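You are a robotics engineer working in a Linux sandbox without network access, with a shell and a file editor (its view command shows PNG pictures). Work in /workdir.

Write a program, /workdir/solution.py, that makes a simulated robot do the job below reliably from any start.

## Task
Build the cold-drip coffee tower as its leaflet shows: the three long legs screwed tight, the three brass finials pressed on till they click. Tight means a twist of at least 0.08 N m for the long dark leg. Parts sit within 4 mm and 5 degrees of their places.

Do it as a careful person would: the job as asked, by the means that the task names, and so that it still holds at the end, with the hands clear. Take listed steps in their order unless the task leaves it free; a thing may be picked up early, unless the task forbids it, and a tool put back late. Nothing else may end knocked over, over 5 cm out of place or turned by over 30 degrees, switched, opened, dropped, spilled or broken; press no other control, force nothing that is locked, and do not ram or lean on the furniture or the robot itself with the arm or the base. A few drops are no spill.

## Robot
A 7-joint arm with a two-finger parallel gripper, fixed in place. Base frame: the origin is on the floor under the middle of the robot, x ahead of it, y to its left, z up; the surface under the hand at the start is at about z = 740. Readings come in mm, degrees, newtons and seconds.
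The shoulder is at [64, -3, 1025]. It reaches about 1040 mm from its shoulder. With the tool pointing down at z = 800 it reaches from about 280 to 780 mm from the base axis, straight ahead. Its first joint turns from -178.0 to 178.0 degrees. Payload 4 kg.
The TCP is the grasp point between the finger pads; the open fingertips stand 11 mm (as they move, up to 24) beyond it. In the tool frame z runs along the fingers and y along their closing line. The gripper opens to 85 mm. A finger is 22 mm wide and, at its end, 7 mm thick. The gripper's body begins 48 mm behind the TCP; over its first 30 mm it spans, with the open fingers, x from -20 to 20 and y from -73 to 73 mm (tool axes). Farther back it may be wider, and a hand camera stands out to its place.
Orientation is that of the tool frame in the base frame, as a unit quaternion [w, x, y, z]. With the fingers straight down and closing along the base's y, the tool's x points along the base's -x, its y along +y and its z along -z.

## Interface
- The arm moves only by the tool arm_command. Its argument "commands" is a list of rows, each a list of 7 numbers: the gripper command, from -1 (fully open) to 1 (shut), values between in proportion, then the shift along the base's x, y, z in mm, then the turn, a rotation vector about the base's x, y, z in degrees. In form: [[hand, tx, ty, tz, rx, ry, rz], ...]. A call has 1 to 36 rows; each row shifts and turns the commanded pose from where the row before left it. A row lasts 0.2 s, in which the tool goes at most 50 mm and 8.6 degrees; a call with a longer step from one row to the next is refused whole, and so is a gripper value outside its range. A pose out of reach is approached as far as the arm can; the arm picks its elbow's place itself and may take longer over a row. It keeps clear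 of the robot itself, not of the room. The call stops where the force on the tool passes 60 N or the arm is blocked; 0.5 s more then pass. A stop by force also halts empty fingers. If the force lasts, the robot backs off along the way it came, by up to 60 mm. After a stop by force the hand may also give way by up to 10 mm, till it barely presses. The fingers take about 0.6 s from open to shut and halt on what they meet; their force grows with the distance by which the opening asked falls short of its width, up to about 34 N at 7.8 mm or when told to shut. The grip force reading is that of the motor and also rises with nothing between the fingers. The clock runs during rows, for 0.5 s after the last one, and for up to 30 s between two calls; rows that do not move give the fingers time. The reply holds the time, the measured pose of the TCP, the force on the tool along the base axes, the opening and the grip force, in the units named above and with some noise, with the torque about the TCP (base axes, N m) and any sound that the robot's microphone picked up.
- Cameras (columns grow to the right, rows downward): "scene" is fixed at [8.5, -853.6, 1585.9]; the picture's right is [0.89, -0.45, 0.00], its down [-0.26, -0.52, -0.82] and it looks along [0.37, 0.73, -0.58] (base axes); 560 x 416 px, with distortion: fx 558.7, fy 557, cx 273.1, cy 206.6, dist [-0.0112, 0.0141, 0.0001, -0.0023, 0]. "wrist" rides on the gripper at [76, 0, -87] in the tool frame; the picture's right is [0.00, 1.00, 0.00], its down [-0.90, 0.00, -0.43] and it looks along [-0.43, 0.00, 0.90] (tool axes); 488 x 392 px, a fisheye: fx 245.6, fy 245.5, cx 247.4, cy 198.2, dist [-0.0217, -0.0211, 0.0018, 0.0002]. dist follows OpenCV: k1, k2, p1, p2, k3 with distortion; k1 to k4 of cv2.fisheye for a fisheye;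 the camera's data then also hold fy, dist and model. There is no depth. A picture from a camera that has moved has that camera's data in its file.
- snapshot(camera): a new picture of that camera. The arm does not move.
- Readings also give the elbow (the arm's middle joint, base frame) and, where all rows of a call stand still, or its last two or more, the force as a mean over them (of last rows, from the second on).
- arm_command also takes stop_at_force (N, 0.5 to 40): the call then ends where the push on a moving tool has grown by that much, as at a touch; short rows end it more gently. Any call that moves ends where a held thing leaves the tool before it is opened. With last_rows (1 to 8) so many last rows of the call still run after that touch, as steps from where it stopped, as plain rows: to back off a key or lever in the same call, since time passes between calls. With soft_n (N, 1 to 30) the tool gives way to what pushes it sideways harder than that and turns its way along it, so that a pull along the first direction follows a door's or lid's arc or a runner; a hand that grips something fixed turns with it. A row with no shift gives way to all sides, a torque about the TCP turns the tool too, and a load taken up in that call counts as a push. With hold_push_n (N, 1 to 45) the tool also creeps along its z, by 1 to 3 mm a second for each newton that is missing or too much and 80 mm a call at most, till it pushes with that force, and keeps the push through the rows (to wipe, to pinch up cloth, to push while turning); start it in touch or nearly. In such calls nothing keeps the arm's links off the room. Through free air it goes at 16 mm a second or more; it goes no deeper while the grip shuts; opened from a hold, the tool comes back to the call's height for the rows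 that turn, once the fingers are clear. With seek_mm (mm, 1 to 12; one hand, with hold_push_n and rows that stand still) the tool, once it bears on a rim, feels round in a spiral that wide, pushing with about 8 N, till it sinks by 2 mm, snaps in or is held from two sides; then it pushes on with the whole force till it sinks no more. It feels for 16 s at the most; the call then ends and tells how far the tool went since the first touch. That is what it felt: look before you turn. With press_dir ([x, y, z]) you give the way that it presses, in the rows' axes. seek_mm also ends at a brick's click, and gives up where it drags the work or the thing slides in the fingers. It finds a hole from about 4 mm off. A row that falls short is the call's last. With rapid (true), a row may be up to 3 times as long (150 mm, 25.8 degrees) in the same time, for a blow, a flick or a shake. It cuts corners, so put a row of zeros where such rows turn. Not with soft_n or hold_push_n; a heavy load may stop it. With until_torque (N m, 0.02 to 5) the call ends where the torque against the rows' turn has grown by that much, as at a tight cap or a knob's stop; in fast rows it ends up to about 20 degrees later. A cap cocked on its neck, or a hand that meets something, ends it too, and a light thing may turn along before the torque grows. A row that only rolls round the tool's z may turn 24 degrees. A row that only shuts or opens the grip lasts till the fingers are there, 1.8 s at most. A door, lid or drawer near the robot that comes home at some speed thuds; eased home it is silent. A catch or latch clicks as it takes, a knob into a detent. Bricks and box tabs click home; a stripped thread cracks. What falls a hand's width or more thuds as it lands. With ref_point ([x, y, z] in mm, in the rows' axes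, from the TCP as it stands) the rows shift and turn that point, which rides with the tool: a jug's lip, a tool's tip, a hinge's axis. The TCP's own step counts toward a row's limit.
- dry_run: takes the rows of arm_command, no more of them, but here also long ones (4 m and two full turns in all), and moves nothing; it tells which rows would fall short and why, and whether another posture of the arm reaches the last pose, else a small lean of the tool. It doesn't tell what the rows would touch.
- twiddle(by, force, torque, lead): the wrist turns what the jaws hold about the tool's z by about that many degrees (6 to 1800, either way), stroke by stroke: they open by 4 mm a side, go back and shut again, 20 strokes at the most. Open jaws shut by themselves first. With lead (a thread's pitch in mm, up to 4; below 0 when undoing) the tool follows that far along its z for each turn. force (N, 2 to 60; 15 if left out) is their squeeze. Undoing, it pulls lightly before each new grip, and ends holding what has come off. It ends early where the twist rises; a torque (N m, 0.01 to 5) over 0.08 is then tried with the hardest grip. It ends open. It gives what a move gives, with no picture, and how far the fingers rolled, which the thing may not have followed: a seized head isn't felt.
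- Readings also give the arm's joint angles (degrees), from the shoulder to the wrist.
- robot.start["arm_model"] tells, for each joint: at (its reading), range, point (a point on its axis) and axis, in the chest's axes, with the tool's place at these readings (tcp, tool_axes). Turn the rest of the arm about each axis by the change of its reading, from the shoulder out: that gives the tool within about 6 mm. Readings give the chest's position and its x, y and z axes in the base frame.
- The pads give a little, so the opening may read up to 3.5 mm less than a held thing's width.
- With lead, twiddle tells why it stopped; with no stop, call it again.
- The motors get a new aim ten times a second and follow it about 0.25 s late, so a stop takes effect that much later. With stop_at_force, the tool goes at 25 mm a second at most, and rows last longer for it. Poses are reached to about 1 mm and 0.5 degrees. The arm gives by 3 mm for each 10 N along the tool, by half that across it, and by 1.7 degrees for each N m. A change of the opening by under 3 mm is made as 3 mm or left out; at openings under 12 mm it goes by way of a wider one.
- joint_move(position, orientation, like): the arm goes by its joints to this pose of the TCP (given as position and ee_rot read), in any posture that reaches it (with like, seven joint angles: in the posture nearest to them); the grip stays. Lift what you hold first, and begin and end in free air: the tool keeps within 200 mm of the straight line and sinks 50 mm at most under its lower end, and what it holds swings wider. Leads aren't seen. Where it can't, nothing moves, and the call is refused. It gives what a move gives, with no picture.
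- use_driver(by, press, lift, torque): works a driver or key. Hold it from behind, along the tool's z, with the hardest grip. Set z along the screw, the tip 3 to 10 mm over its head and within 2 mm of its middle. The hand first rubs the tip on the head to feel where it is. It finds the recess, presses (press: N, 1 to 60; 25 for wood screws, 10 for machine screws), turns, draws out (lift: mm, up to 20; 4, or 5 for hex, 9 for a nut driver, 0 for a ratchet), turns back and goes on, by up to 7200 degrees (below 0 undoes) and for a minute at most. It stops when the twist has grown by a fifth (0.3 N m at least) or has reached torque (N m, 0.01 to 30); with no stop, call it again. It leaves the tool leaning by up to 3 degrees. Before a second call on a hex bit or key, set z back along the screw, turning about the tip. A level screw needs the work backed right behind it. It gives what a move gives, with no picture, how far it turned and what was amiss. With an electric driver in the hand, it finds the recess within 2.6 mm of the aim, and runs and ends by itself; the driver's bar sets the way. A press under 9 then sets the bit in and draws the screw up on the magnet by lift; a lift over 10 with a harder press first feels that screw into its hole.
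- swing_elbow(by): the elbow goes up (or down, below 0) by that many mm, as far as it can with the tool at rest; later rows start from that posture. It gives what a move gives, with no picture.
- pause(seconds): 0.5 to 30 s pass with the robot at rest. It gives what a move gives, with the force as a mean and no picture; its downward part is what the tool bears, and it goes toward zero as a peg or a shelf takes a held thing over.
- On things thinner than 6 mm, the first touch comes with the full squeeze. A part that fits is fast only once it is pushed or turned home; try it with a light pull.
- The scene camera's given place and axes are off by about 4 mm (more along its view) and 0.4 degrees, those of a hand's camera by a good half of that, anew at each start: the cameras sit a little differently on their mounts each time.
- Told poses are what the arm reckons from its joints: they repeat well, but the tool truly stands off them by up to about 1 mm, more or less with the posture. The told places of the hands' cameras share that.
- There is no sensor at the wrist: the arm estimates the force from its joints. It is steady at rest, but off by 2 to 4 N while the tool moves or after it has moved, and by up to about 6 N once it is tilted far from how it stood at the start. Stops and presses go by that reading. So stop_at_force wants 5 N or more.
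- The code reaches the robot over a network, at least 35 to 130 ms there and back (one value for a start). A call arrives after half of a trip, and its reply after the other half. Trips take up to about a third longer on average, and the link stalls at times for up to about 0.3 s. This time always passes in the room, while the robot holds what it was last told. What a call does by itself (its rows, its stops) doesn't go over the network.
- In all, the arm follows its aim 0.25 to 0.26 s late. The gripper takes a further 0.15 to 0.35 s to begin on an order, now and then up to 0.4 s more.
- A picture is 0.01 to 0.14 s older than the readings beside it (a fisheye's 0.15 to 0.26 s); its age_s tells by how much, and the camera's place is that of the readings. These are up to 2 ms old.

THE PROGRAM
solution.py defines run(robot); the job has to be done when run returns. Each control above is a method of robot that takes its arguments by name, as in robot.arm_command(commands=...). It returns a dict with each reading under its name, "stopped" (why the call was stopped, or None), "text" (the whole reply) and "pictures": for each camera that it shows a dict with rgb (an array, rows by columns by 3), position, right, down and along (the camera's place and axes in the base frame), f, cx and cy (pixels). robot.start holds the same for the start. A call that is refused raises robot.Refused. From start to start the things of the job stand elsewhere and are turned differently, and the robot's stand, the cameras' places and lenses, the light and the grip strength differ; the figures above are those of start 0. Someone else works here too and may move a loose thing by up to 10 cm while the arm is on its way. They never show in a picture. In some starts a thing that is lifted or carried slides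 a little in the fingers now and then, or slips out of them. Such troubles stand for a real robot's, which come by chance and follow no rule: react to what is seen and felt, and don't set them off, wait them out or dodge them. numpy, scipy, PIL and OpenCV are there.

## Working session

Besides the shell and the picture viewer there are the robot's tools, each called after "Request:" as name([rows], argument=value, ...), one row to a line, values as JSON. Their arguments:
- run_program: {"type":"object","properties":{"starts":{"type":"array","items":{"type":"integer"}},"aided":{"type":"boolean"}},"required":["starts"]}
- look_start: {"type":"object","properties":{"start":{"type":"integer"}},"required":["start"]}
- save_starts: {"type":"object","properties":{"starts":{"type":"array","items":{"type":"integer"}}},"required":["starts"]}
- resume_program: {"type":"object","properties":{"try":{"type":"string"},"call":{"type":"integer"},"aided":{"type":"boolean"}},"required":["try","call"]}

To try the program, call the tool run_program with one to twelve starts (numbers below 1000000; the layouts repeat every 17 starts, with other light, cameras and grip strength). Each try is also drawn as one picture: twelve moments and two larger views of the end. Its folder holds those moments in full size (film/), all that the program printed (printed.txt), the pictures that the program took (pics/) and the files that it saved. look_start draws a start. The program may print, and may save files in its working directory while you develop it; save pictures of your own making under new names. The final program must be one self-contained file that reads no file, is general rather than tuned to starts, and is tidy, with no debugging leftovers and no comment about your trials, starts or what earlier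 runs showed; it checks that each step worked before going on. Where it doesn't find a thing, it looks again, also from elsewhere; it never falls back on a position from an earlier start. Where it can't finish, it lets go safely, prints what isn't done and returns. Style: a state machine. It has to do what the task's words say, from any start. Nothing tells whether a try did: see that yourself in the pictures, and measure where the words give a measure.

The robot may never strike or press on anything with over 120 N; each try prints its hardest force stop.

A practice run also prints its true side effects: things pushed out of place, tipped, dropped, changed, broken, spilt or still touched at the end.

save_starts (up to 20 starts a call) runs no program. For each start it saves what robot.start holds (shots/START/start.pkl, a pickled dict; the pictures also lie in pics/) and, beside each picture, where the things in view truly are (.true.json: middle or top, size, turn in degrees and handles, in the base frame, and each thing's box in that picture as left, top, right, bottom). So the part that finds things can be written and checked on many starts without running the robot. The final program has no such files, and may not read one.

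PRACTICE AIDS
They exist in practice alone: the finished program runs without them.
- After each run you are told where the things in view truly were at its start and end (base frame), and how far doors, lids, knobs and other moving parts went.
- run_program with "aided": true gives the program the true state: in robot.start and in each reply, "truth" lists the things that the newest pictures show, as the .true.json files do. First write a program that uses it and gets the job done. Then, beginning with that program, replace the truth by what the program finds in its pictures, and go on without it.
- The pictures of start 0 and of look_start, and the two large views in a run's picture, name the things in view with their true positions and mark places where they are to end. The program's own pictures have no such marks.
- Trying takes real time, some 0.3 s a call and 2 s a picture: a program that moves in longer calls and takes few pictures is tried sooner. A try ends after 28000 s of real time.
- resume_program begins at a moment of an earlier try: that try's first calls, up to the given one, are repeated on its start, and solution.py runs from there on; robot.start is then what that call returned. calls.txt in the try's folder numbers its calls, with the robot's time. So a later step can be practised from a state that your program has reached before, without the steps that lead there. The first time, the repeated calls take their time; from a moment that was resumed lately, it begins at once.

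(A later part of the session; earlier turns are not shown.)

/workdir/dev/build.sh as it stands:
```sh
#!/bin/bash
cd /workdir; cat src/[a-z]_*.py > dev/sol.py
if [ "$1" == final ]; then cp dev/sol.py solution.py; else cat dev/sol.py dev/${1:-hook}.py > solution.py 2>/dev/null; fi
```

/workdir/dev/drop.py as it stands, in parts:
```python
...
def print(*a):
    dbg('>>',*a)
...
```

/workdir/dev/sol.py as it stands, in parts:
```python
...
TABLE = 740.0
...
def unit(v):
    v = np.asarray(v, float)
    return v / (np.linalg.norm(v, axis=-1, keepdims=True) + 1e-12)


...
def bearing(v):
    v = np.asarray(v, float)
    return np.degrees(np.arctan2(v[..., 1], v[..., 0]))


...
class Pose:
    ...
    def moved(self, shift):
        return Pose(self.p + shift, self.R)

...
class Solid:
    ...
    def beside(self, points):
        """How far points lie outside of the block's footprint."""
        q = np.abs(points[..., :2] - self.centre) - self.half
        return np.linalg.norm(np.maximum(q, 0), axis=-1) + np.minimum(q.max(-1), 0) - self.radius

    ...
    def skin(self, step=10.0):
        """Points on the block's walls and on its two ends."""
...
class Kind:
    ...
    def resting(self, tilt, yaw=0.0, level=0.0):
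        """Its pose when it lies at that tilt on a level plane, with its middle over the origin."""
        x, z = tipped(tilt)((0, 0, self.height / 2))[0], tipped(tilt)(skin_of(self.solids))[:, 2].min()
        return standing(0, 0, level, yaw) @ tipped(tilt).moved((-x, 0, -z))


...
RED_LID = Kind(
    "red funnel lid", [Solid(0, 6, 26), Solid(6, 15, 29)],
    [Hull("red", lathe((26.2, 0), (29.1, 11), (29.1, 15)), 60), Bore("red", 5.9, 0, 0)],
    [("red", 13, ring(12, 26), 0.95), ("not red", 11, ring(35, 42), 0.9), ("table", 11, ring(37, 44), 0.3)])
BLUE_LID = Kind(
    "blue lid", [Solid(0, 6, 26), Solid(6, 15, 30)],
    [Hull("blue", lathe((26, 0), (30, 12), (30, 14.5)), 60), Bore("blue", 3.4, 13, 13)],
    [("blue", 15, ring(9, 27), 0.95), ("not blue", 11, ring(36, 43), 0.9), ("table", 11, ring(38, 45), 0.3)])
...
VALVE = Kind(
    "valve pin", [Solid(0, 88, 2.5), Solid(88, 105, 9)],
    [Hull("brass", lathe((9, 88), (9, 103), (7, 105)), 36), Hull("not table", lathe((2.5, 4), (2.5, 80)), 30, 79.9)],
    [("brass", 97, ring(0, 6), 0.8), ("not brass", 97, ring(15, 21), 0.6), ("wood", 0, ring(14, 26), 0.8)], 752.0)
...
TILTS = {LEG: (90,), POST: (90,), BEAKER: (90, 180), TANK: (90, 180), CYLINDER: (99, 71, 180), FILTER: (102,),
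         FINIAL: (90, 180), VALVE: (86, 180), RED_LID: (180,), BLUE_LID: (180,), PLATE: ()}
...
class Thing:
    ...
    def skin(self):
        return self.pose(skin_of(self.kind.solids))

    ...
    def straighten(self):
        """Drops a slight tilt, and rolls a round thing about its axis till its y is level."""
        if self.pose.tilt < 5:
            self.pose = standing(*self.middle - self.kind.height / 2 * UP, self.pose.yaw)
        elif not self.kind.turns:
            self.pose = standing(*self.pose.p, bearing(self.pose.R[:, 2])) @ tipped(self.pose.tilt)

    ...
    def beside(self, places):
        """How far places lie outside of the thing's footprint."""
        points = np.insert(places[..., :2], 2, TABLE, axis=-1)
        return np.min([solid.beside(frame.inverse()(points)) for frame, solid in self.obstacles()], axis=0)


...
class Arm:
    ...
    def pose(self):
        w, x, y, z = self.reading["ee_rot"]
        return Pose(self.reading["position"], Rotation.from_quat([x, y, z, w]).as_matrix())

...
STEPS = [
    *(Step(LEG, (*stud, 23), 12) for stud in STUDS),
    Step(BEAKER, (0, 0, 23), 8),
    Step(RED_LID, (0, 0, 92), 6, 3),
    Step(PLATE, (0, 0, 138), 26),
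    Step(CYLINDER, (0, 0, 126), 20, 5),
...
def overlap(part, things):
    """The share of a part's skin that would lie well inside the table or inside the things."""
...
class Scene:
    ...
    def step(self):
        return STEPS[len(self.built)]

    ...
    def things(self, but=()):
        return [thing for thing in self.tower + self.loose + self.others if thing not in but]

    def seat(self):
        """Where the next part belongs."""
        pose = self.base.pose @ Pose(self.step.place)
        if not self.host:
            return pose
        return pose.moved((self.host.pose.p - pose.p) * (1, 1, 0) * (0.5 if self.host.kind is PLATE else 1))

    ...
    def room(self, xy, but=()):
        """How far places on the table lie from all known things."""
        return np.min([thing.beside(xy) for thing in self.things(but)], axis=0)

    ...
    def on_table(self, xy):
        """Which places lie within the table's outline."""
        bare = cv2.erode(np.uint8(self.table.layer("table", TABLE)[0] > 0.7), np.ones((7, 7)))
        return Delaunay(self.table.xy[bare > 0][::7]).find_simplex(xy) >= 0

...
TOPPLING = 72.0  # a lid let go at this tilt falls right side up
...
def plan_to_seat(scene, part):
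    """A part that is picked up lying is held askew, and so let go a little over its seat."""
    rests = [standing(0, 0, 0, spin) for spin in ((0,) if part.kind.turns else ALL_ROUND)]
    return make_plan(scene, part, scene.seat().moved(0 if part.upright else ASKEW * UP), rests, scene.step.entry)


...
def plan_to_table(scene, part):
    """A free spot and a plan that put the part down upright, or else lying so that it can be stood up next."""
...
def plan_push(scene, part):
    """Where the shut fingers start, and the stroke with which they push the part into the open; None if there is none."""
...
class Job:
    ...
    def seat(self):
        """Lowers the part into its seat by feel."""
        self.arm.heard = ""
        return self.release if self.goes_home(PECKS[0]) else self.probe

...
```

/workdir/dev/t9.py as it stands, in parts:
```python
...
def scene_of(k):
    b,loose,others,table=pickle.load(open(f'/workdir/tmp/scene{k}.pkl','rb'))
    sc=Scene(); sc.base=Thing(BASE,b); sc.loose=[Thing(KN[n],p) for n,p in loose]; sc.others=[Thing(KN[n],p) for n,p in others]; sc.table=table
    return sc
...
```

```bash
cd /workdir; for s in 1 4 9 13; do echo == $s; grep -E '^(>>|RESULT|DROP|Trace)|push|make_room' runs/021_start$s/log.txt | cut -c1-130; done
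```

```text
== 1
DROP green flanged cylinder from [634.3 185.2 793.3] 
>> trouble: dropped
RESULT green flanged cylinder upright true-est [ 0.8 -0.2  0. ] z [740.0, 798.0] tilt 0
DROP red banded beaker from [487.3  76.3 806.1] 
>> trouble: dropped
RESULT red banded beaker upright true-est [ 0.6 -0.8  0.1] z [759.0, 846.0] tilt 12
DROP brass finial from [465.2 137.  854.1] 
>> trouble: dropped
#240 t=549 [0] make_room brass finial [361.3 145.2 832.1] j 
#240 t=549 [0] push brass finial [361.3 145.2 832.1] j 
#267 t=632 [0] make_room brass finial [402.6 145.2 832.2] j 
#267 t=632 [0] push brass finial [402.6 145.2 832.2] j 
RESULT brass finial upright true-est [-90.   53.6   0. ] z [740.0, 760.0] tilt 0
DROP valve pin from [495.3  -6.7 807.2] 
>> trouble: dropped
RESULT valve pin valve erect
DROP long leg from [612.7  28.5 793.8] 
>> trouble: dropped
RESULT long leg upright true-est [ 0.4 -1.1 -0.5] z [740.0, 881.0] tilt 0
DROP brass finial from [441.3  73.5 825.7] thud
>> trouble: dropped
#690 t=1566 [0] make_room brass finial [431.8 123.5 832.5] j 
#690 t=1566 [0] push brass finial [431.8 123.5 832.5] j 
>> trouble: the arm was stopped on its way: stopped in row 8: the held thing left the tool; the commanded pose is now the measured
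RESULT brass finial upright true-est [ 0.9 -0.4  0. ] z [740.0, 760.0] tilt 0
DROP short post from [582.9  57.5 859.2] 
>> trouble: dropped
RESULT short post upright true-est [ 0.5 -0.8  0. ] z [763.0, 867.0] tilt 0
DROP red funnel lid from [497.  -79.6 844.1] thud
>> trouble: dropped
RESULT red funnel lid upright true-est [-0.3 -0.4  0. ] z [737.0, 777.0] tilt 25
== 4
DROP blue lid from [ 455.7  181.6 1018. ] thud
>> trouble: dropped
RESULT blue lid upright true-est [-0.4  0.1  0.1] z [769.0, 784.0] tilt 0
DROP brass finial from [514.5 177.8 965.6] thud, thud
>> trouble: dropped
>> trouble: the brass finial is not where it was
RESULT brass finial upright true-est [-347.5  -46.5    0. ] z [740.0, 760.0] tilt 0
DROP walnut plate from [538.8 370.3 847.5] 
>> trouble: dropped
RESULT walnut plate upright true-est [-0.3  0.3 -0. ] z [740.0, 748.0] tilt 0
DROP short post from [495.1 102.8 820.1] 
>> trouble: dropped
RESULT short post upright true-est [-0.  -0.2  0. ] z [740.0, 844.0] tilt 0
DROP green flanged cylinder from [370.1 206.  795.1] 
>> trouble: dropped
#581 t=1328 [0] make_room green flanged cylinder [304.2 263.9 866.7] j 
#581 t=1328 [0] push green flanged cylinder [304.2 263.9 866.7] j 
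RESULT green flanged cylinder upright true-est [-0.3 -0.   0. ] z [740.0, 798.0] tilt 0
DROP long leg from [551.   35.4 927. ] thud
>> trouble: dropped
>> trouble: the long leg is not where it was
>> trouble: the long leg is not where it was
>> trouble: the long leg is not where it was
>> trouble: the long leg is not where it was
RESULT long leg GAVE UP
DROP short post from [446.5 114.1 899.2] thud
>> trouble: dropped
>> trouble: the fingers met something on their way to the short post
RESULT short post upright true-est [-0.4  0.4  0. ] z [740.0, 844.0] tilt 0
DROP red banded beaker from [477.7 248.3 815.5] 
>> trouble: dropped
RESULT red banded beaker upright true-est [-0.3  0.7 -0.7] z [762.0, 845.0] tilt 7
== 9
DROP blue lid from [565.9  24.5 785.5] 
>> trouble: dropped
RESULT blue lid upright true-est [-0.4 -0.3 -0.5] z [740.0, 755.0] tilt 0
DROP long leg from [646.4  47.8 889.9] thud
>> trouble: dropped
#147 t=359 [0] make_room long leg [550.1 104.9 881.1] j 
#187 t=458 [0] make_room long leg [550.2 105.7 880.8] j 
#187 t=458 [0] push long leg [550.2 105.7 880.8] j 
#217 t=585 [0] make_room long leg [544.   69.2 881.2] j 
#261 t=696 [0] make_room long leg [544.3  69.4 882.2] j 
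#304 t=804 [0] make_room long leg [544.   69.7 881.9] j 
#339 t=897 [0] make_room long leg [543.9  70.4 881.4] j 
#339 t=897 [0] push long leg [543.9  70.4 881.4] j 
#374 t=1030 [0] make_room long leg [540.8  59.1 882.2] j 
#374 t=1030 [0] push long leg [540.8  59.1 882.2] j 
#403 t=1156 [0] make_room long leg [534.   40.5 881.7] j 
#403 t=1156 [0] push long leg [534.   40.5 881.7] j 
#431 t=1270 [0] make_room long leg [532.5  60.7 882.1] j 
#431 t=1270 [0] push long leg [532.5  60.7 882.1] j 
#466 t=1399 [0] make_room long leg [480.9  70.  881.4] j 
#466 t=1399 [0] push long leg [480.9  70.  881.4] j 
#502 t=1524 [0] make_room long leg [495.5  50.5 881.6] j 
#502 t=1524 [0] push long leg [495.5  50.5 881.6] j 
#530 t=1640 [0] make_room long leg [497.5  66.4 882.1] j 
#563 t=1726 [0] make_room long leg [497.   66.3 881.8] j 
#608 t=1822 [0] make_room long leg [497.3  66.9 881.9] j 
#653 t=1917 [0] make_room long leg [497.3  66.8 881.7] j 
RESULT long leg GAVE UP
DROP short post from [671.3 201.2 918.9] thud
>> trouble: dropped
RESULT short post upright true-est [-0.7  0.5  0. ] z [740.0, 844.0] tilt 0
DROP filter disc from [730.4  87.4 907.1] thud
>> trouble: dropped
RESULT filter disc upright true-est [0.1 0.2 0. ] z [740.0, 810.0] tilt 0
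DROP red banded beaker from [680.5 260.5 802.8] 
>> trouble: dropped
RESULT red banded beaker upright true-est [-0.9 -0.4 -0.5] z [763.0, 838.0] tilt 0
DROP valve pin from [529.5 134.7 804.2] thud, thud
>> trouble: dropped
>> trouble: the valve pin is not where it was
>> trouble: the valve pin is not where it was
>> trouble: the valve pin is not where it was
>> trouble: the valve pin is not where it was
RESULT valve pin GAVE UP
DROP brass finial from [731.9 166.8 793.6] 
>> trouble: dropped
RESULT brass finial upright true-est [-0.5 -0.3  0. ] z [740.0, 760.0] tilt 0
DROP short post from [625.   49.6 785.4] 
>> trouble: dropped
RESULT short post upright true-est [-0.7 -0.1  0. ] z [740.0, 844.0] tilt 0
== 13
DROP short post from [572.6 -27.6 890.3] thud
>> trouble: dropped
RESULT short post upright true-est [0.9 0.3 0. ] z [740.0, 844.0] tilt 0
DROP blue lid from [ 522.9  144.4 1078.1] thud
>> trouble: dropped
RESULT blue lid upright true-est [ 1.2 -0.2 -0.5] z [763.0, 778.0] tilt 0
DROP brass finial from [ 581.2  145.6 1025.5] thud
>> trouble: dropped
RESULT brass finial upright true-est [ 1.1  0.  -0.8] z [764.0, 784.0] tilt 0
DROP valve pin from [433.9  43.3 791.9] 
>> trouble: dropped
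RESULT valve pin valve erect
DROP blue banded tank from [503.9 153.1 953.5] thud
>> trouble: dropped
>> trouble: the base is not to be seen
>> trouble: the base is not to be seen
>> trouble: the base is not to be seen
>> trouble: the base is not to be seen
RESULT blue banded tank GAVE UP
DROP long leg from [500.8  76.9 805.4] thud, thud
>> trouble: dropped
RESULT long leg upright true-est [ 0.8 -0.1 -0.5] z [763.0, 904.0] tilt 0
DROP long leg from [584.6 132.3 816.6] 
>> trouble: dropped
RESULT long leg upright true-est [ 0.4  0.4 -0.5] z [740.0, 881.0] tilt 0
DROP filter disc from [533.2 -46.1 889.6] 
>> trouble: dropped
>> trouble: the filter disc is not where it was
>> trouble: the base is not to be seen
>> trouble: the base is not to be seen
>> trouble: the base is not to be seen
RESULT filter disc GAVE UP
```

```bash
cd /workdir; awk '/DROP long leg/{f=1} f{print} /RESULT long leg/{f=0}' runs/021_start4/log.txt | grep -v '  match' | cut -c1-190 | head -50
```

```text
DROP long leg from [551.   35.4 927. ] thud
>> trouble: dropped
#684 t=1554 [0] recover long leg [ 551.4   35.6 1030.5] j 
#687 t=1558 [0] search long leg [ 551.2   34.9 1080.1] j 
    identify long leg from [535.5  24.5 810.5] score 0.75 middle [538.6   5.3 824.5] tilt 0 heading 0 13.9s true-est [-0.6  0.7 -0.5] z [754.0, 895.0] tilt 0
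    identify long leg from [514.5 285.5 830.5] score 0.34 middle [529.3 320.3 804.6] tilt 30 heading 50 20.5s true-est [   5.7 -259.3   19.4] z [754.0, 895.0] tilt 0
    identify long leg from [515.9 393.9 769. ] score 0.48 middle [502.7 420.6 749. ] tilt 90 heading 93 10.7s true-est [  32.3 -359.6   75. ] z [754.0, 895.0] tilt 0
    loose 18 missing [] ['rack', 'stand', 'leaflet']
#697 t=1576 [0] prepare long leg [ 558.    71.7 1034. ] j 
    identify long leg from [502.7 420.6 749. ] score 0.23 middle [500.1 429.2 747.6] tilt 91 heading 94 12.8s true-est [  34.9 -368.2   76.4] z [754.0, 895.0] tilt 0
>> trouble: the long leg is not where it was
#708 t=1631 [0] recover long leg [467.2 443.3 882.1] j 
#711 t=1647 [0] search long leg [467.3 443.1 932. ] j 
    identify long leg from [607.5 418.  749. ] score 0.25 middle [605.1 421.7 749. ] tilt 90 heading 94 9.1s true-est [ -70.1 -360.7   75. ] z [754.0, 895.0] tilt 0
    identify long leg from [508.5 415.  749. ] score 0.22 middle [501.4 418.2 749. ] tilt 90 heading 94 12.2s true-est [  33.6 -357.2   75. ] z [754.0, 895.0] tilt 0
    identify long leg from [447.1 522.9 769. ] score 0.42 middle [437.9 526.  765.9] tilt 90 heading 86 11.6s true-est [  97.1 -465.    58.1] z [754.0, 895.0] tilt 0
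    loose 18 missing [] ['rack', 'stand', 'leaflet']
#722 t=1670 [0] survey long leg [481.5 461.8 970.8] j 
    loose 18 missing [] ['rack', 'stand', 'leaflet']
#758 t=1745 [0] prepare long leg [ 296.3 -507.6 1130.9] j 
    identify long leg from [437.9 526.  765.9] score 0.32 middle [446.2 492.1 749. ] tilt 90 heading -3 11.2s true-est [  88.8 -431.1   75. ] z [754.0, 895.0] tilt 0
>> trouble: the long leg is not where it was
#771 t=1794 [0] recover long leg [399.4 540.2 898.1] j 
#774 t=1808 [0] search long leg [398.6 540.4 948.8] j 
    identify long leg from [441.1 549.1 769. ] score 0.23 middle [435.3 534.3 754.3] tilt 91 heading -93 9.5s true-est [  99.7 -473.3   69.7] z [754.0, 895.0] tilt 0
    identify long leg from [508.5 415.  749. ] score 0.24 middle [500.6 420.4 748.1] tilt 91 heading 94 12.1s true-est [  34.4 -359.4   75.9] z [754.0, 895.0] tilt 0
    identify long leg from [444.1 519.9 769. ] score 0.29 middle [449.7 485.6 749. ] tilt 90 heading -3 22.4s true-est [  85.3 -424.6   75. ] z [754.0, 895.0] tilt 0
    loose 18 missing [] ['rack', 'stand', 'leaflet']
#785 t=1832 [0] survey long leg [424.9 521.2 972.3] j 
    loose 18 missing [] ['rack', 'stand', 'leaflet']
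#821 t=1905 [0] prepare long leg [ 296.7 -507.6 1130.3] j 
    identify long leg from [449.7 485.6 749. ] score 0.23 middle [436.9 491.5 759.1] tilt 91 heading -6 12.4s true-est [  98.1 -430.5   64.9] z [754.0, 895.0] tilt 0
>> trouble: the long leg is not where it was
#834 t=1952 [0] recover long leg [412.1 502.  881.6] j 
#837 t=1968 [0] search long leg [411.7 501.9 931.7] j 
    identify long leg from [441.1 549.1 769. ] score 0.24 middle [450.8 567.8 753.6] tilt 86 heading -3 7.9s true-est [  84.2 -506.8   70.4] z [754.0, 895.0] tilt 0
    identify long leg from [444.1 519.9 769. ] score 0.29 middle [435.1 491.7 757.2] tilt 90 heading -6 11.6s true-est [  99.9 -430.7   66.8] z [754.0, 895.0] tilt 0
    identify long leg from [508.5 415.  749. ] score 0.23 middle [501.2 422.9 757.2] tilt 90 heading 95 11.1s true-est [  33.8 -361.9   66.8] z [754.0, 895.0] tilt 0
    loose 18 missing [] ['rack', 'stand', 'leaflet']
#848 t=1992 [0] survey long leg [414.2 520.9 982.1] j 
    loose 18 missing [] ['rack', 'stand', 'leaflet']
#884 t=2066 [0] prepare long leg [ 297.3 -507.8 1130. ] j 
    identify long leg from [435.1 491.7 757.2] score 0.22 middle [439.3 486.9 749. ] tilt 90 heading -0 13.7s true-est [  95.7 -425.9   75. ] z [754.0, 895.0] tilt 0
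>> trouble: the long leg is not where it was
RESULT long leg GAVE UP
```

```bash
cd /workdir; awk '/DROP long leg/{f=1} f{print} /RESULT long leg/{f=0}' runs/021_start9/log.txt | grep -v '  match' | grep -v 'plan none' | grep -Ev '\] (carry|put_down|release|search)|loose' | cut -c1-175 | head -70
```

```text
DROP long leg from [646.4  47.8 889.9] thud
>> trouble: dropped
#123 t=276 [0] recover long leg [646.2  48.1 992.7] j 
    identify long leg from [567.  62. 749.] score 1.02 middle [566.3  66.1 749. ] tilt 90 heading 168 22.5s true-est [171.7 -36.1  75. ] z [754.0, 895.0] tilt 0
    identify long leg from [642.5  51.1 769. ] score 0.40 middle [590.   60.9 749. ] tilt 90 heading 169 14.1s true-est [148.  -30.9  75. ] z [754.0, 895.0] tilt 0
    identify long leg from [540.  77. 749.] score 1.02 middle [566.3  66.1 749. ] tilt 90 heading 168 14.9s true-est [171.7 -36.1  75. ] z [754.0, 895.0] tilt 0
#136 t=302 [0] prepare long leg [ 653.    83.5 1032.9] j 
    identify long leg from [566.3  66.1 749. ] score 0.90 middle [566.3  66.3 749. ] tilt 90 heading 168 26.1s true-est [171.7 -36.3  75. ] z [754.0, 895.0] tilt 0
#147 t=359 [0] make_room long leg [550.1 104.9 881.1] j 
    plan grip (0, 0, 12) yaw 75 lean 0 -> [519.6 -42.7 744. ] tilt 0 yaw 0 lean 0 0.6s
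#147 t=359 [0] grasp blue lid [550.1 104.9 881.1] j 
    #173 arm_command {'stop_at_force': 7.0} [519.6, -42.6, 766.1] F [-0.2, 0.5, 1.4] o 59.6 ["stopped in row 5: touch 
#176 t=433 [0] prepare long leg [519.5 -42.9 782.9] j 
    identify long leg from [566.3  66.3 749. ] score 0.91 middle [566.1  66.5 749. ] tilt 90 heading 168 33.0s true-est [171.9 -36.5  75. ] z [754.0, 895.0] tilt 0
#187 t=458 [0] make_room long leg [550.2 105.7 880.8] j 
#187 t=458 [0] push long leg [550.2 105.7 880.8] j 
    identify long leg from [554.7  27.4 749. ] score 1.00 middle [557.5  29.4 749. ] tilt 90 heading 174 26.4s true-est [170.5 -53.4  75. ] z [754.0, 895.0] tilt 0
    identify long leg from [612.2  19.5 749. ] score 0.96 middle [557.7  29.4 749. ] tilt 90 heading 174 21.7s true-est [170.3 -53.4  75. ] z [754.0, 895.0] tilt 0
    identify long leg from [534.6  34.8 749. ] score 0.59 middle [560.1  29.1 749. ] tilt 90 heading -6 7.2s true-est [167.9 -53.1  75. ] z [754.0, 895.0] tilt 0
#206 t=529 [0] prepare long leg [533.5  61.8 972.2] j 
    identify long leg from [557.5  29.4 749. ] score 0.98 middle [557.3  29.6 749. ] tilt 90 heading 174 18.2s true-est [170.7 -53.6  75. ] z [754.0, 895.0] tilt 0
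#217 t=585 [0] make_room long leg [544.   69.2 881.2] j 
    plan grip (0, 0, 68) yaw -60 lean 0 -> [ 495.6 -158.7  744. ] tilt 0 yaw -15 lean 0 1.1s
#217 t=585 [0] grasp short post [544.   69.2 881.2] j 
    #247 arm_command {'stop_at_force': 7.0} [495.7, -160.6, 812.4] F [-1.4, 0.8, 0.3] o 17.6 ["stopped in row 5: touch 
#250 t=672 [0] prepare long leg [ 495.3 -160.3  879.8] j 
    identify long leg from [557.3  29.6 749. ] score 0.97 middle [557.4  29.4 749. ] tilt 90 heading 175 20.2s true-est [170.6 -53.4  75. ] z [754.0, 895.0] tilt 0
#261 t=696 [0] make_room long leg [544.3  69.4 882.2] j 
    plan grip (0, 0, 68) yaw 30 lean 0 -> [423.6 257.3 744. ] tilt 0 yaw 30 lean 0 0.6s
#261 t=696 [0] grasp short post [544.3  69.4 882.2] j 
    #291 arm_command {'stop_at_force': 7.0} [424.3, 257.2, 813.5] F [0.0, 2.0, 0.6] o 17.6 ["stopped in row 5: touch 
#294 t=780 [0] prepare long leg [424.8 257.5 879.4] j 
    identify long leg from [557.4  29.4 749. ] score 0.95 middle [557.4  29.5 749. ] tilt 90 heading 175 21.8s true-est [170.6 -53.5  75. ] z [754.0, 895.0] tilt 0
#304 t=804 [0] make_room long leg [544.   69.7 881.9] j 
    plan grip (0, 0, 12) yaw 0 lean 0 -> [531.6 -66.7 744. ] tilt 0 yaw -15 lean 0 0.5s
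#304 t=804 [0] grasp blue lid [544.   69.7 881.9] j 
    #326 arm_command {'stop_at_force': 7.0} [531.3, -66.9, 766.6] F [0.1, 0.9, 2.1] o 59.6 ["stopped in row 5: touch 
#329 t=874 [0] prepare long leg [530.  -66.8 783. ] j 
    identify long leg from [557.4  29.5 749. ] score 0.95 middle [557.5  29.6 749. ] tilt 90 heading 175 23.9s true-est [170.5 -53.6  75. ] z [754.0, 895.0] tilt 0
#339 t=897 [0] make_room long leg [543.9  70.4 881.4] j 
#339 t=897 [0] push long leg [543.9  70.4 881.4] j 
    identify long leg from [551.7  21.4 749. ] score 1.00 middle [553.4  18.3 749. ] tilt 90 heading 169 18.7s true-est [174.6 -42.3  75. ] z [754.0, 895.0] tilt 0
    identify long leg from [609.2  10.5 749. ] score 0.96 middle [553.5  18.3 749. ] tilt 90 heading 169 20.5s true-est [174.5 -42.3  75. ] z [754.0, 895.0] tilt 0
    identify long leg from [546.5  24.1 749. ] score 0.93 middle [553.3  18.4 749. ] tilt 90 heading 169 9.9s true-est [174.7 -42.4  75. ] z [754.0, 895.0] tilt 0
#363 t=973 [0] prepare long leg [518.9  52.5 972.2] j 
    identify long leg from [553.4  18.3 749. ] score 0.99 middle [553.   18.3 749. ] tilt 90 heading 169 19.3s true-est [175.  -42.3  75. ] z [754.0, 895.0] tilt 0
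#374 t=1030 [0] make_room long leg [540.8  59.1 882.2] j 
#374 t=1030 [0] push long leg [540.8  59.1 882.2] j 
    identify long leg from [543.  -1. 749.] score 0.98 middle [544.8   0.3 749. ] tilt 90 heading 166 12.3s true-est [183.2 -24.3  75. ] z [754.0, 895.0] tilt 0
    identify long leg from [597.2 -10.5 749. ] score 0.98 middle [544.9   0.3 749. ] tilt 90 heading 166 8.4s true-est [183.1 -24.3  75. ] z [754.0, 895.0] tilt 0
    identify long leg from [536.6   3.  749. ] score 0.92 middle [544.7   0.3 749. ] tilt 90 heading 166 6.3s true-est [183.3 -24.3  75. ] z [754.0, 895.0] tilt 0
#392 t=1099 [0] prepare long leg [515.5  40.5 971.6] j 
    identify long leg from [544.8   0.3 749. ] score 0.96 middle [544.5   0.3 749. ] tilt 90 heading 166 10.1s true-est [183.5 -24.3  75. ] z [754.0, 895.0] tilt 0
#403 t=1156 [0] make_room long leg [534.   40.5 881.7] j 
#403 t=1156 [0] push long leg [534.   40.5 881.7] j 
    identify long leg from [543.  17. 749.] score 0.98 middle [544.9  20.3 749. ] tilt 90 heading 169 14.9s true-est [183.1 -44.3  75. ] z [754.0, 895.0] tilt 0
    identify long leg from [597.2   7.5 749. ] score 0.98 middle [545.   20.3 749. ] tilt 90 heading 169 13.7s true-est [183.  -44.3  75. ] z [754.0, 895.0] tilt 0
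    identify long leg from [534.5  27.1 749. ] score 0.75 middle [544.7  20.3 748.6] tilt 91 heading 169 8.4s true-est [183.3 -44.3  75.4] z [754.0, 895.0] tilt 0
#420 t=1214 [0] prepare long leg [519.   70.4 972.8] j 
    identify long leg from [544.9  20.3 749. ] score 0.91 middle [544.6  20.4 749. ] tilt 90 heading 169 14.1s true-est [183.4 -44.4  75. ] z [754.0, 895.0] tilt 0
#431 t=1270 [0] make_room long leg [532.5  60.7 882.1] j 
#431 t=1270 [0] push long leg [532.5  60.7 882.1] j 
    identify long leg from [503.7  36.4 749. ] score 0.99 middle [505.3  35.4 749. ] tilt 90 heading 173 11.4s true-est [222.7 -59.4  75. ] z [754.0, 895.0] tilt 0
    identify long leg from [498.6  37.8 749. ] score 0.94 middle [505.3  35.4 749. ] tilt 90 heading 173 9.7s true-est [222.7 -59.4  75. ] z [754.0, 895.0] tilt 0
    identify long leg from [579.5  24.1 749. ] score 0.61 middle [525.  33. 749.] tilt 90 heading 173 17.5s true-est [203. -57.  75.] z [754.0, 895.0] tilt 0
#455 t=1342 [0] prepare long leg [504.1  70.1 971.9] j 
    identify long leg from [505.3  35.4 749. ] score 0.96 middle [505.5  35.3 749. ] tilt 90 heading 173 9.9s true-est [222.5 -59.3  75. ] z [754.0, 895.0] tilt 0
#466 t=1399 [0] make_room long leg [480.9  70.  881.4] j 
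#466 t=1399 [0] push long leg [480.9  70.  881.4] j 
    identify long leg from [506.6   7.8 749. ] score 1.05 middle [507.3  10.7 749. ] tilt 90 heading -178 11.0s true-est [220.7 -34.7  75. ] z [754.0, 895.0] tilt 0
```

View /workdir/runs/021_start9/film.png

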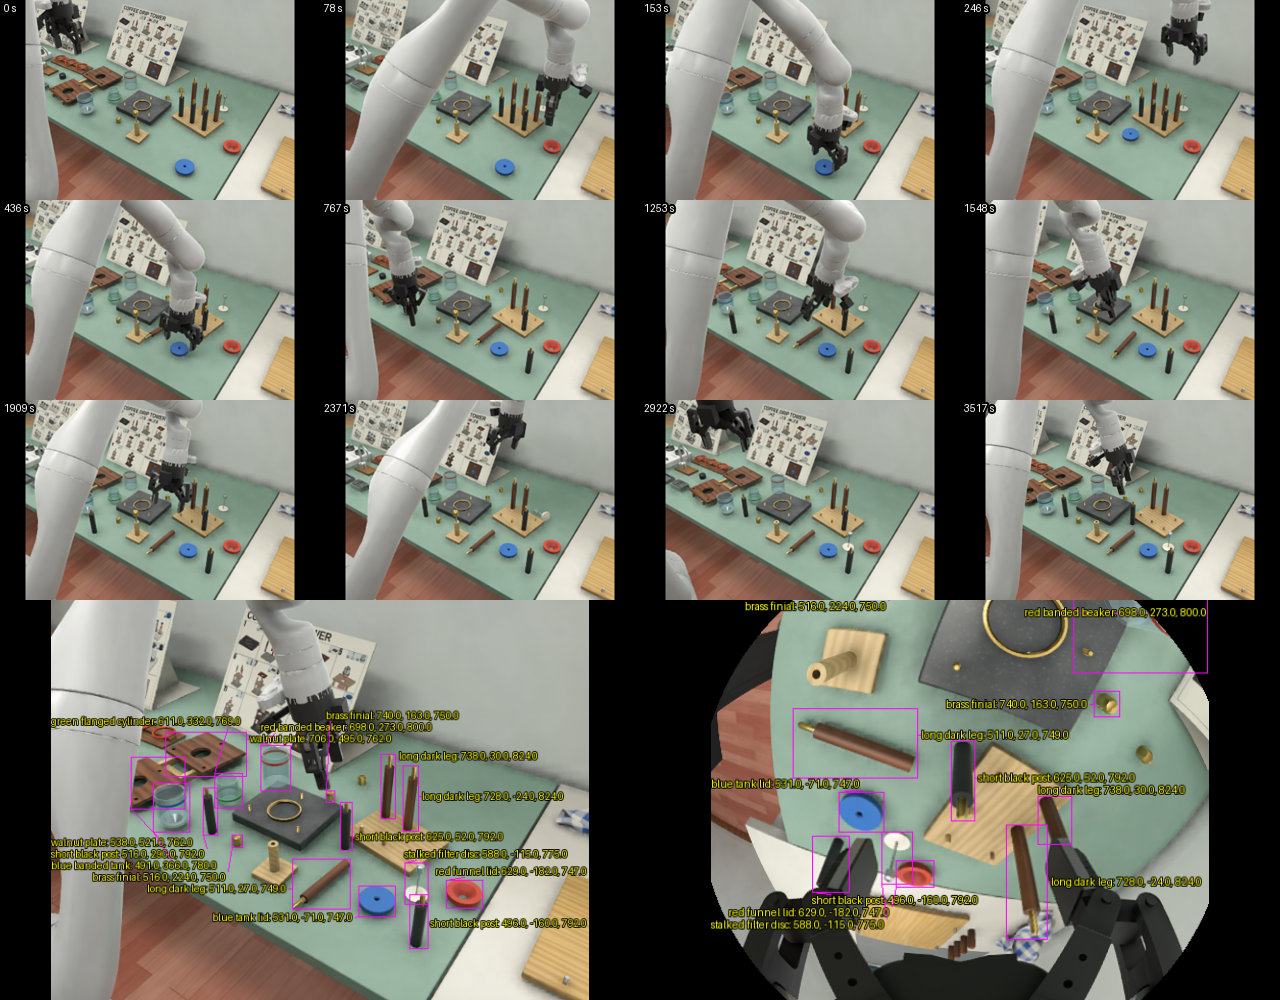

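```bash
cd /workdir; cat dev/lab.py | head -70; cat dev/replay.py; ls runs/021_start4 runs/021_start4/film; ls runs/021_start4/pics | tail -3
```

```text
"""offline helpers: pictures of a run with their context"""
import re,sys,time,glob,os
import numpy as np, cv2
from sol import *
from replay import records
from common import save
np.set_printoptions(precision=2,suppress=True,linewidth=200)
NAMES={'walnut plate':PLATE,'long dark leg':LEG,'short black post':POST,'brass finial':FINIAL,'red banded beaker':BEAKER,'blue banded tank':TANK,'green flanged cylinder':CYLINDER,'stalked filter disc':FILTER,'valve pin':VALVE,'red funnel lid':RED_LID,'blue tank lid':BLUE_LID}
def find_run(run):
    return os.path.basename(glob.glob(f'/workdir/runs/{run}*')[0]) if not os.path.exists(f'/workdir/runs/{run}') else run
def load(run,want=None):
    run=find_run(run); log=open(f'/workdir/runs/{run}/log.txt').read()
    m=re.findall(r'\d+/\d+ \[([^\]]*)\] ->',log); mount=np.array(m[-1].split(),float) if m else np.zeros(6)
    states=[(int(a),int(b),c,d.strip()) for a,b,c,d in re.findall(r'^#(\d+) t=\d+ \[(\d+)\] (\w+) ([a-z ]*)',log,re.M)]
    out={}; tc=np.array([140,170,155.]); last=None
    for n,(name,k,o) in enumerate(records(run)):
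        if name!='snapshot':
            if 'position' in o: last=o
            continue
        if k.get('camera')!='wrist': continue
        st=[s for s in states if s[0]<n][-1]
        if want and not want(n,*st[1:]): continue
        v=View(o['pictures']['wrist'],tc); tc=v.table_colour; v.mount(mount)
        w,x,y,z=last['ee_rot']; v.tool=Pose(last['position'],Rotation.from_quat([x,y,z,w]).as_matrix()); v.opening=last['opening']
        v.hide(v.tool,hand_solids(v.opening)); v.n=n; v.step,v.state,v.part=st[1:]; v.truth=o.get('truth'); v.run=run; v.mnt=mount
        out[n]=v
    return out
def true_things(v,kind=None):
    T=v.truth['things'] if isinstance(v.truth,dict) else v.truth
    return [Thing(NAMES[t['name']],standing(*t['centre'][:2],t['foot_top_z'][0],t['yaw'])) for t in T if t['name'] in NAMES and (kind is None or NAMES[t['name']] is kind)]
def overlay(v,things,half=60,sc=4,centre=None,dots=True):
    rgb=(v.picture['rgb']*(0.75+0.25*v.open[...,None])).astype(np.uint8)
    im=cv2.resize(rgb,None,fx=sc,fy=sc,interpolation=cv2.INTER_CUBIC); al=[]
    for t in things:
        for o in t.kind.outlines:
            P=t.pose(o.edge(t.pose.inverse()(v.camera.p))[0])
            for u in (v.project(P)+.5)*sc-.5:
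                if dots: cv2.circle(im,(int(round(u[0])),int(round(u[1]))),1,(255,0,255),-1)
                al.append(u)
    m=(np.min(al,0)+np.max(al,0))/2 if centre is None else np.array(centre)*sc
    im=cv2.getRectSubPix(im,(int(2*half*sc),int(2*half*sc)),(float(int(m[0])),float(int(m[1]))))
    cv2.putText(im,f'{getattr(v,"run","")[9:]}#{getattr(v,"n","")}',(3,14),0,0.5,(255,255,0),1); return im
def sheet(ims,cols,name='/workdir/tmp/a.png'):
    ims=list(ims)
    while len(ims)%cols: ims.append(ims[0]*0)
    save(name,np.vstack([np.hstack(ims[i:i+cols]) for i in range(0,len(ims),cols)]))
def fitdims(groups,params,searches=(6,4,3,2,2),zs=0.01,verbose=True,others=None):
    """groups: [(views, thing)], params: [(object, attr)] or lists of them"""
    params=[p if isinstance(p,list) else [p] for p in params]
    def bump(p,d):
        for o,a in p:
            if callable(o): o(d)
            else: setattr(o,a,getattr(o,a)+d)
    for p in params: bump(p,.0137)
    N=len(params); M=N+4*len(groups)+1; sw=0.0
    for search in searches:
        A=[];b=[];shown=0;tag=[]
        for g,(views,t) in enumerate(groups):
            for v in views:
                for oi,o in enumerate(t.kind.outlines):
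                    eye=t.pose.inverse()(v.camera.p); P,al,out=o.edge(eye)
                    if not len(P): continue
                    W=t.pose(P); u=v.project(W); nr=unit(v.project(t.pose(P+.1*al))-u)[:,::-1]*(1,-1); nr*=np.sign(((v.project(t.pose(P+.1*out))-u)*nr).sum(1))[:,None]
                    vis=sample(v.open,u[None])[0]>.99
                    if others: vis&=~blocked(t.pose(P+out),v.camera.p,others(v,t))
                    off,f=find_edges(v,u,nr,o.colour,search); J=np.zeros((len(P),M)); ok=True
                    for i,p in enumerate(params):
                        bump(p,.002); Q=o.edge(eye)[0]; bump(p,-.002)
                        if len(Q)!=len(P): ok=False; break
                        J[:,i]=((v.project(t.pose(Q))-u)*nr).sum(1)/.002
import sys,pickle,os
class Refused(Exception): pass
class End(BaseException): pass
def records(run):
    with open(f'/workdir/runs/{run}/rec.pkl','rb') as f:
        while True:
            try: yield pickle.load(f)
            except EOFError: return
class Replay:
    Refused=Refused
    def __init__(s,run): s.it=records(run); s.start=next(s.it)[2]; s.n=0; s.truth={}
    def __getattr__(s,name):
        def call(**k):
            try: n,kk,o=next(s.it)
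            except StopIteration: raise End('end')
            if n!=name: raise End(f'diverged at {s.n}: {name} vs {n}')
            s.n+=1; return o
        return call
runs/021_start4:
calls.txt
film
film.png
log.txt
pics
printed.txt
rec.pkl
solution.py

runs/021_start4/film:
00_0s.png
01_77s.png
02_143s.png
03_271s.png
04_429s.png
05_633s.png
06_995s.png
07_1303s.png
08_1606s.png
09_2029s.png
10_2380s.png
11_2853s.png
992_wrist.png
995_wrist.json
995_wrist.png
```

```bash
cd /workdir/dev; cat bench.py; cat t27.py; cat t9.py | head -50
```

```text
from lab import *
import pickle
RUNS=['018_start2','018_start6','018_start7','018_start10']
def thing(t): return Thing(KN[t[0]],Pose(t[1],t[2]))
class Run:
    def __init__(s,run):
        s.run=run; s.states=pickle.load(open(f'/workdir/tmp/states_{run}.pkl','rb')); s.pics={}; last=None; s.truths={}
        for n,(name,k,o) in enumerate(records(run)):
            if o.get('truth'): s.truths[n]=o['truth']['things'] if isinstance(o['truth'],dict) else o['truth']
            if name!='snapshot':
                if 'position' in o: last=o
                continue
            s.pics[n]=(o['pictures']['wrist'],{k:last[k] for k in('position','ee_rot','opening')})
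        s.mount=s.states[-1]['mount']; s.tc=np.array([140,170,155.]); s.tc=s.view(min(s.pics)).table_colour
    def view(s,n):
        p,last=s.pics[n]; v=View(p,s.tc); v.mount(s.mount); w,x,y,z=last['ee_rot']
        v.hide(Pose(last['position'],Rotation.from_quat([x,y,z,w]).as_matrix()),hand_solids(last['opening'])); v.n=n; v.run=s.run; return v
    def scene(s,st):
        sc=Scene(); sc.base=thing(st['base']); sc.loose=[thing(t) for t in st['loose']]; sc.others=[thing(t) for t in st['others']]
        return sc
    def true(s,st,kind,ahead=12):
        """true things of that kind in the views of the state"""
        T={}
        for n in sorted(s.truths):
            if min(st['views'])<=n<=max(st['views']):
                for t in s.truths[n]:
                    if NAMES.get(t['name']) is kind: T[round(t['centre'][0]/6),round(t['centre'][1]/6)]=t
        return list(T.values())
if __name__=='__main__':
  for run in RUNS:
    R=Run(run); print('==',run)
    for i,st in enumerate(R.states):
        if st['tag']=='stocked' or not st['dropped']: continue
        kind=KN[st['kind']]; sc=R.scene(st)
        T=[t for t in R.true(st,kind) if not any(np.linalg.norm(x.middle-t['centre'])<12 and j not in st['part_in'] for j,x in enumerate(sc.loose))]
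        print(i,st['tag'][:4],st['n'],len(st['views']),kind.name[:8],'lacks',sc.lacks(kind),np.round(thing(st['part']).middle).astype(int) if st['part'] else '',[(*np.round(t['centre']).astype(int).tolist(),t['tilt'],round(t['yaw'])) for t in T])
from bench import *
import sol
A=np.array
def at(kind,m,tilt,h):
    R=standing(0,0,0,h)@tipped(tilt); return Thing(kind,R.moved(A(m)-R((0,0,kind.height/2))))
CASES=[('2',16,at(LEG,(712,-6,749),90,-90)),('2',16,at(LEG,(712,-6,749),90,90)),('2',20,at(FILTER,(522,56,761),92,-44)),('2',61,at(VALVE,(367,174,792),180,0)),('6',63,at(CYLINDER,(516,236,767),97,-51)),('6',43,at(FINIAL,(533,11,773),0,0)),('7',4,at(BEAKER,(536,220,807),18,82)),('7',24,at(FINIAL,(484,-15,750),0,0)),('10',48,at(POST,(666,-30,763),90,-150)),('10',35,at(RED_LID,(761,-9,753),21,66))]
RR={}
for run,i,t in CASES[eval(sys.argv[1])]:
    if run not in RR: RR={run:Run('018_start'+run)}
    R=RR[run]; st=R.states[i]; sc=R.scene(st); sc.loose=[x for j,x in enumerate(sc.loose) if j not in st['part_in'] and np.linalg.norm((x.middle-t.middle)[:2])>20]+[t]
    sc.table=Chart([R.view(n) for n in R.states[3]['views']],sc.base.pose.p,600,4.0)
    t0=time.time(); spot,p=plan_to_table(sc,t); print(run,i,t.kind.name,'table',spot and spot.p,p and (round(p.rest.tilt),p.grip.middle,round(bearing((spot@p.rest).R[:,2]))),f'{time.time()-t0:.0f}s',flush=True)
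    if not p:
        near=[x for x in sc.loose if x is not t and x.beside(t.skin).min()<110]; t0=time.time(); r=plan_push(sc,t)
        print('    near',[(x.kind.name,round(x.beside(t.skin).min())) for x in near],'push',r and (r[0].p,round(180-r[0].tilt),r[1]),f'{time.time()-t0:.0f}s')
        while not r and not p and near:
            x=min(near,key=lambda x:x.beside(t.skin).min()); near.remove(x); s2,p2=plan_to_table(sc,x)
            if not p2: print('    stuck',x.kind.name); continue
            x.pose=s2@p2.rest; spot,p=plan_to_table(sc,t); r=None if p else plan_push(sc,t); print('    moved',x.kind.name,x.pose.p,bool(p),r and r[1],f'{time.time()-t0:.0f}s',flush=True)
# plan feasibility on saved scenes
from lab import *
import pickle,sol
def scene_of(k):
    b,loose,others,table=pickle.load(open(f'/workdir/tmp/scene{k}.pkl','rb'))
    sc=Scene(); sc.base=Thing(BASE,b); sc.loose=[Thing(KN[n],p) for n,p in loose]; sc.others=[Thing(KN[n],p) for n,p in others]; sc.table=table
    return sc
class FakeArm:
    def __init__(s): s.pose=aloft(400,0); s.opening=85
    def follow(s,poses,pace=0): s.pose=poses[-1]
class FakeRobot: start={}; Refused=Trouble
lean_of=lambda T:np.degrees(np.arcsin(T.R[2,0]))
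if __name__=='__main__':
  for k in map(int,sys.argv[1:]):
    t0=time.time(); sc=scene_of(k); s=f'{k}:'
    job=Job(FakeRobot()); job.arm=FakeArm(); job.scene=sc; job.picture=lambda:None
    def look(tag,*a,**kw):
        global s
        try: job.look_at(*a,**kw)
        except Trouble as e: s+=f' !{tag}'
    for t in sc.loose:
        if t.kind is not LEG and boxed_in(sc,t):
            try: spot,p=plan_to_table(sc,t); t.pose=spot; s+=f' [early {t.kind.name[:7]}]'
            except (Trouble,TypeError): s+=' [early NONE]'
    for i,st in enumerate(STEPS):
        c=[t for t in sc.loose if t.kind is st.kind]; seat=sc.seat()
        if not c: s+=f' [{i} missing]'; sc.built.append(Thing(st.kind,seat)); continue
        part=min(c,key=lambda t:np.linalg.norm(t.pose.p-seat.p))
        job.arm.opening=85
        look(f'look{i}',part.middle,230+st.kind.height/2,through=[part])
        p=plan_to_seat(sc,part)
        if p is None:
            try:
                spot,p=plan_to_table(sc,part); s+=f' [{i} relay {lean_of(part.pose@p.tool):.0f}]'; part.pose=(spot@p.rest).at_height(TABLE); p=plan_to_seat(sc,part)
            except (Trouble,AttributeError): p=None
        if p is None: s+=f' [{i} NONE]'
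        else:
            T=part.pose@p.tool; lean=lean_of(T)
            if abs(lean)>1 or p.grip.cost: s+=f' {i}:{lean:.0f}'+('*' if p.grip.cost else '')
            job.part=part; job.hold=p.tool.inverse(); job.plan=p; job.arm.opening=p.grip.width; job.arm.pose=T.moved(20*UP)
            try:
                if st.kind is PLATE:
                    aside = -165 * unit(sc.base.pose.R @ np.multiply(p.grip.middle, (1, 1, 0)))
                    L=[q for q in [job.tool_at_goal(st.entry+a).moved(aside) for a in range(70,20,-10)] if slack(q.p,q.R)>4 and job.way_to(q)]; s+=f' L{len(L)}'; L and job.travel(L[0])
                job.travel(job.tool_at_goal(st.entry+HEADROOM))
            except Trouble: s+=f' !carry{i}'
            if not job.find_shelf(): s+=f' !shelf{i}'
            job.hold=None
        part.pose=seat; job.arm.opening=85
        for tn in (-45,45): look(f'check{i}',part.pose((0,0,part.kind.height)),180,tn,[part])
```

```bash
cd /workdir/dev; ls ../tmp/scene*.pkl | wc -l; cat > t30.py <<'E'
# recovery feasibility: a part lies at a random place along its way
from t9 import *
import random
def case(k,i,seed):
    rng=np.random.default_rng(seed+1000*k+17*i); sc=scene_of(k)
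    for j,st in enumerate(STEPS[:i+1]):
        c=[t for t in sc.loose if t.kind is st.kind]; seat=sc.seat()
        if not c:
            if j==i: return None,None
            sc.built.append(Thing(st.kind,seat)); continue
        part=min(c,key=lambda t:np.linalg.norm(t.pose.p-seat.p))
        if j<i: part.pose=seat; sc.loose.remove(part); sc.built.append(part)
    kind=part.kind; a=part.pose.p.copy()
    if not TILTS[kind]: return None,None
    for _ in range(200):
        xy=(a+(seat.p-a)*rng.uniform(0,1))[:2]+rng.normal(0,55,2)
        tilt=TILTS[kind][0] if rng.random()<.85 else rng.choice(TILTS[kind])
        part.pose=kind.resting(tilt,rng.uniform(0,360),TABLE).moved((*xy,0))
        if overlap(part,sc.things(but=[part]))==0 and sc.room(part.skin[:,:2],but=[part]).min()>0 and sc.on_table(part.skin[:,:2]).all(): return sc,part
    return None,None
def recover(sc,part):
    log=''
    for n in range(8):
        if part.upright: return log+' OK'
        if part.kind is VALVE and sc.step.kind is VALVE and plan_to_seat(sc,part): return log+' seat OK'
        spot,p=plan_to_table(sc,part)
        if p: part.pose=spot@p.rest; part.straighten(); log+=f' t{part.pose.tilt:.0f}'
        if p and abs(part.pose.tilt-TOPPLING)<1 and part.kind in (RED_LID,BLUE_LID): return log+' OK'
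        if p: continue
        r=plan_push(sc,part)
        if r: part.pose=part.pose.moved(r[1]-8*unit(r[1])); log+=' push'; continue
        d={t:t.beside(part.skin).min() for t in sc.loose if t is not part}
        for t in sorted(d,key=d.get):
            s,p=plan_to_table(sc,t) if d[t]<110 else (None,None)
            if p: t.pose=s@p.rest; log+=' mv'; break
        else: return log+' FAIL'
    return log+' LOOP'
if __name__=='__main__':
    ks=eval(sys.argv[1]); steps=eval(sys.argv[2]); seed=int(sys.argv[3])
    for k in ks:
        for i in steps:
            sc,part=case(k,i,seed)
            if not sc: continue
            t0=time.time(); m=part.middle; h=bearing(part.pose.R[:,2]); tl=part.pose.tilt
            print(k,i,part.kind.name[:8],np.round(m[:2]).astype(int),round(tl),round(h),recover(sc,part),f'{time.time()-t0:.0f}s',flush=True)
E
./build.sh; (timeout 560 python t30.py 'range(0,17,2)' '[0,2,8]' 1 > /tmp/r0.txt 2>&1 &  timeout 560 python t30.py 'range(1,17,2)' '[0,2,8]' 1 > /tmp/r1.txt 2>&1; wait); cat /tmp/r0.txt /tmp/r1.txt
```

```text
17
0 0 long leg [782  97] 90 -70  push push t0 OK 37s
0 2 long leg [452  31] 90 -31  t0 OK 2s
0 8 short po [636 124] 90 35  t90 t0 OK 7s
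2 0 long leg [636  35] 90 -88  t90 t0 OK 10s
2 2 long leg [653 -78] 90 102  t0 OK 3s
2 8 short po [632 128] 90 -55  t0 OK 2s
4 0 long leg [636  73] 90 130  t0 OK 3s
4 2 long leg [593  80] 90 -80  t0 OK 3s
4 8 short po [581 309] 90 -9  t90 t0 OK 8s
6 0 long leg [762  28] 90 -66  t90 t0 OK 14s
6 2 long leg [ 670 -191] 90 -144  t0 OK 2s
6 8 short po [481 -36] 90 123  t90 t0 OK 13s
8 0 long leg [ 745 -138] 90 75  t0 OK 2s
8 2 long leg [ 421 -462] 90 6  t0 OK 2s
8 8 short po [ 422 -252] 90 -65  t90 t0 OK 10s
10 0 long leg [775  -8] 90 -58  t90 t0 OK 7s
10 2 long leg [ 797 -119] 90 105  t0 OK 4s
10 8 short po [584 -41] 90 -31  t90 t0 OK 10s
12 0 long leg [795  62] 90 140  t0 OK 2s
12 2 long leg [600  -3] 90 -74  mv mv mv push t0 OK 94s
12 8 short po [644  96] 90 3  mv mv FAIL 8s
14 0 long leg [644   0] 90 0  mv mv mv mv mv mv mv mv LOOP 22s
14 2 long leg [572  -4] 90 0  mv mv mv mv mv mv mv mv LOOP 23s
14 8 short po [707  51] 90 98  t90 t0 OK 12s
16 0 long leg [665 221] 90 113  t0 OK 2s
16 2 long leg [780 -36] 90 36  mv push mv push t90 t0 OK 99s
16 8 short po [601 128] 90 8  mv push t90 t0 OK 18s
1 0 long leg [743 -37] 90 177  t90 t0 OK 6s
1 2 long leg [616  -8] 90 -180  mv mv push t90 t0 OK 25s
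1 8 short po [684 110] 90 -101  t0 OK 5s
3 0 long leg [749 264] 90 71  mv mv mv FAIL 58s
3 2 long leg [528   2] 90 72  t0 OK 2s
3 8 short po [684 390] 90 -31  mv mv FAIL 38s
5 0 long leg [634  82] 90 -159  t90 t0 OK 7s
5 2 long leg [561  74] 90 176  t90 t0 OK 11s
5 8 short po [660 165] 90 -88  t0 OK 4s
7 0 long leg [591 201] 90 -94  t90 t0 OK 10s
7 2 long leg [ 603 -158] 90 177  t90 t0 OK 9s
7 8 short po [618 109] 90 170  t90 t0 OK 8s
9 0 long leg [777 129] 90 -141  t0 OK 2s
9 2 long leg [651  90] 90 172  mv mv mv mv mv mv mv mv LOOP 23s
9 8 short po [575  62] 90 -152  t0 OK 1s
11 0 long leg [ 684 -345] 90 -117  t90 t0 OK 7s
11 2 long leg [ 544 -471] 90 -44  t90 t0 OK 7s
11 8 short po [ 655 -250] 90 -157  t90 t0 OK 13s
13 0 long leg [667  86] 90 128  t0 OK 4s
13 2 long leg [427 257] 90 27  mv t90 t0 OK 14s
13 8 short po [459  54] 90 125  mv mv mv mv mv mv FAIL 145s
15 0 long leg [683 105] 90 -170  t90 t0 OK 9s
15 2 long leg [698  48] 90 -60  t0 OK 2s
15 8 short po [699 125] 90 80  t90 t0 OK 9s
```

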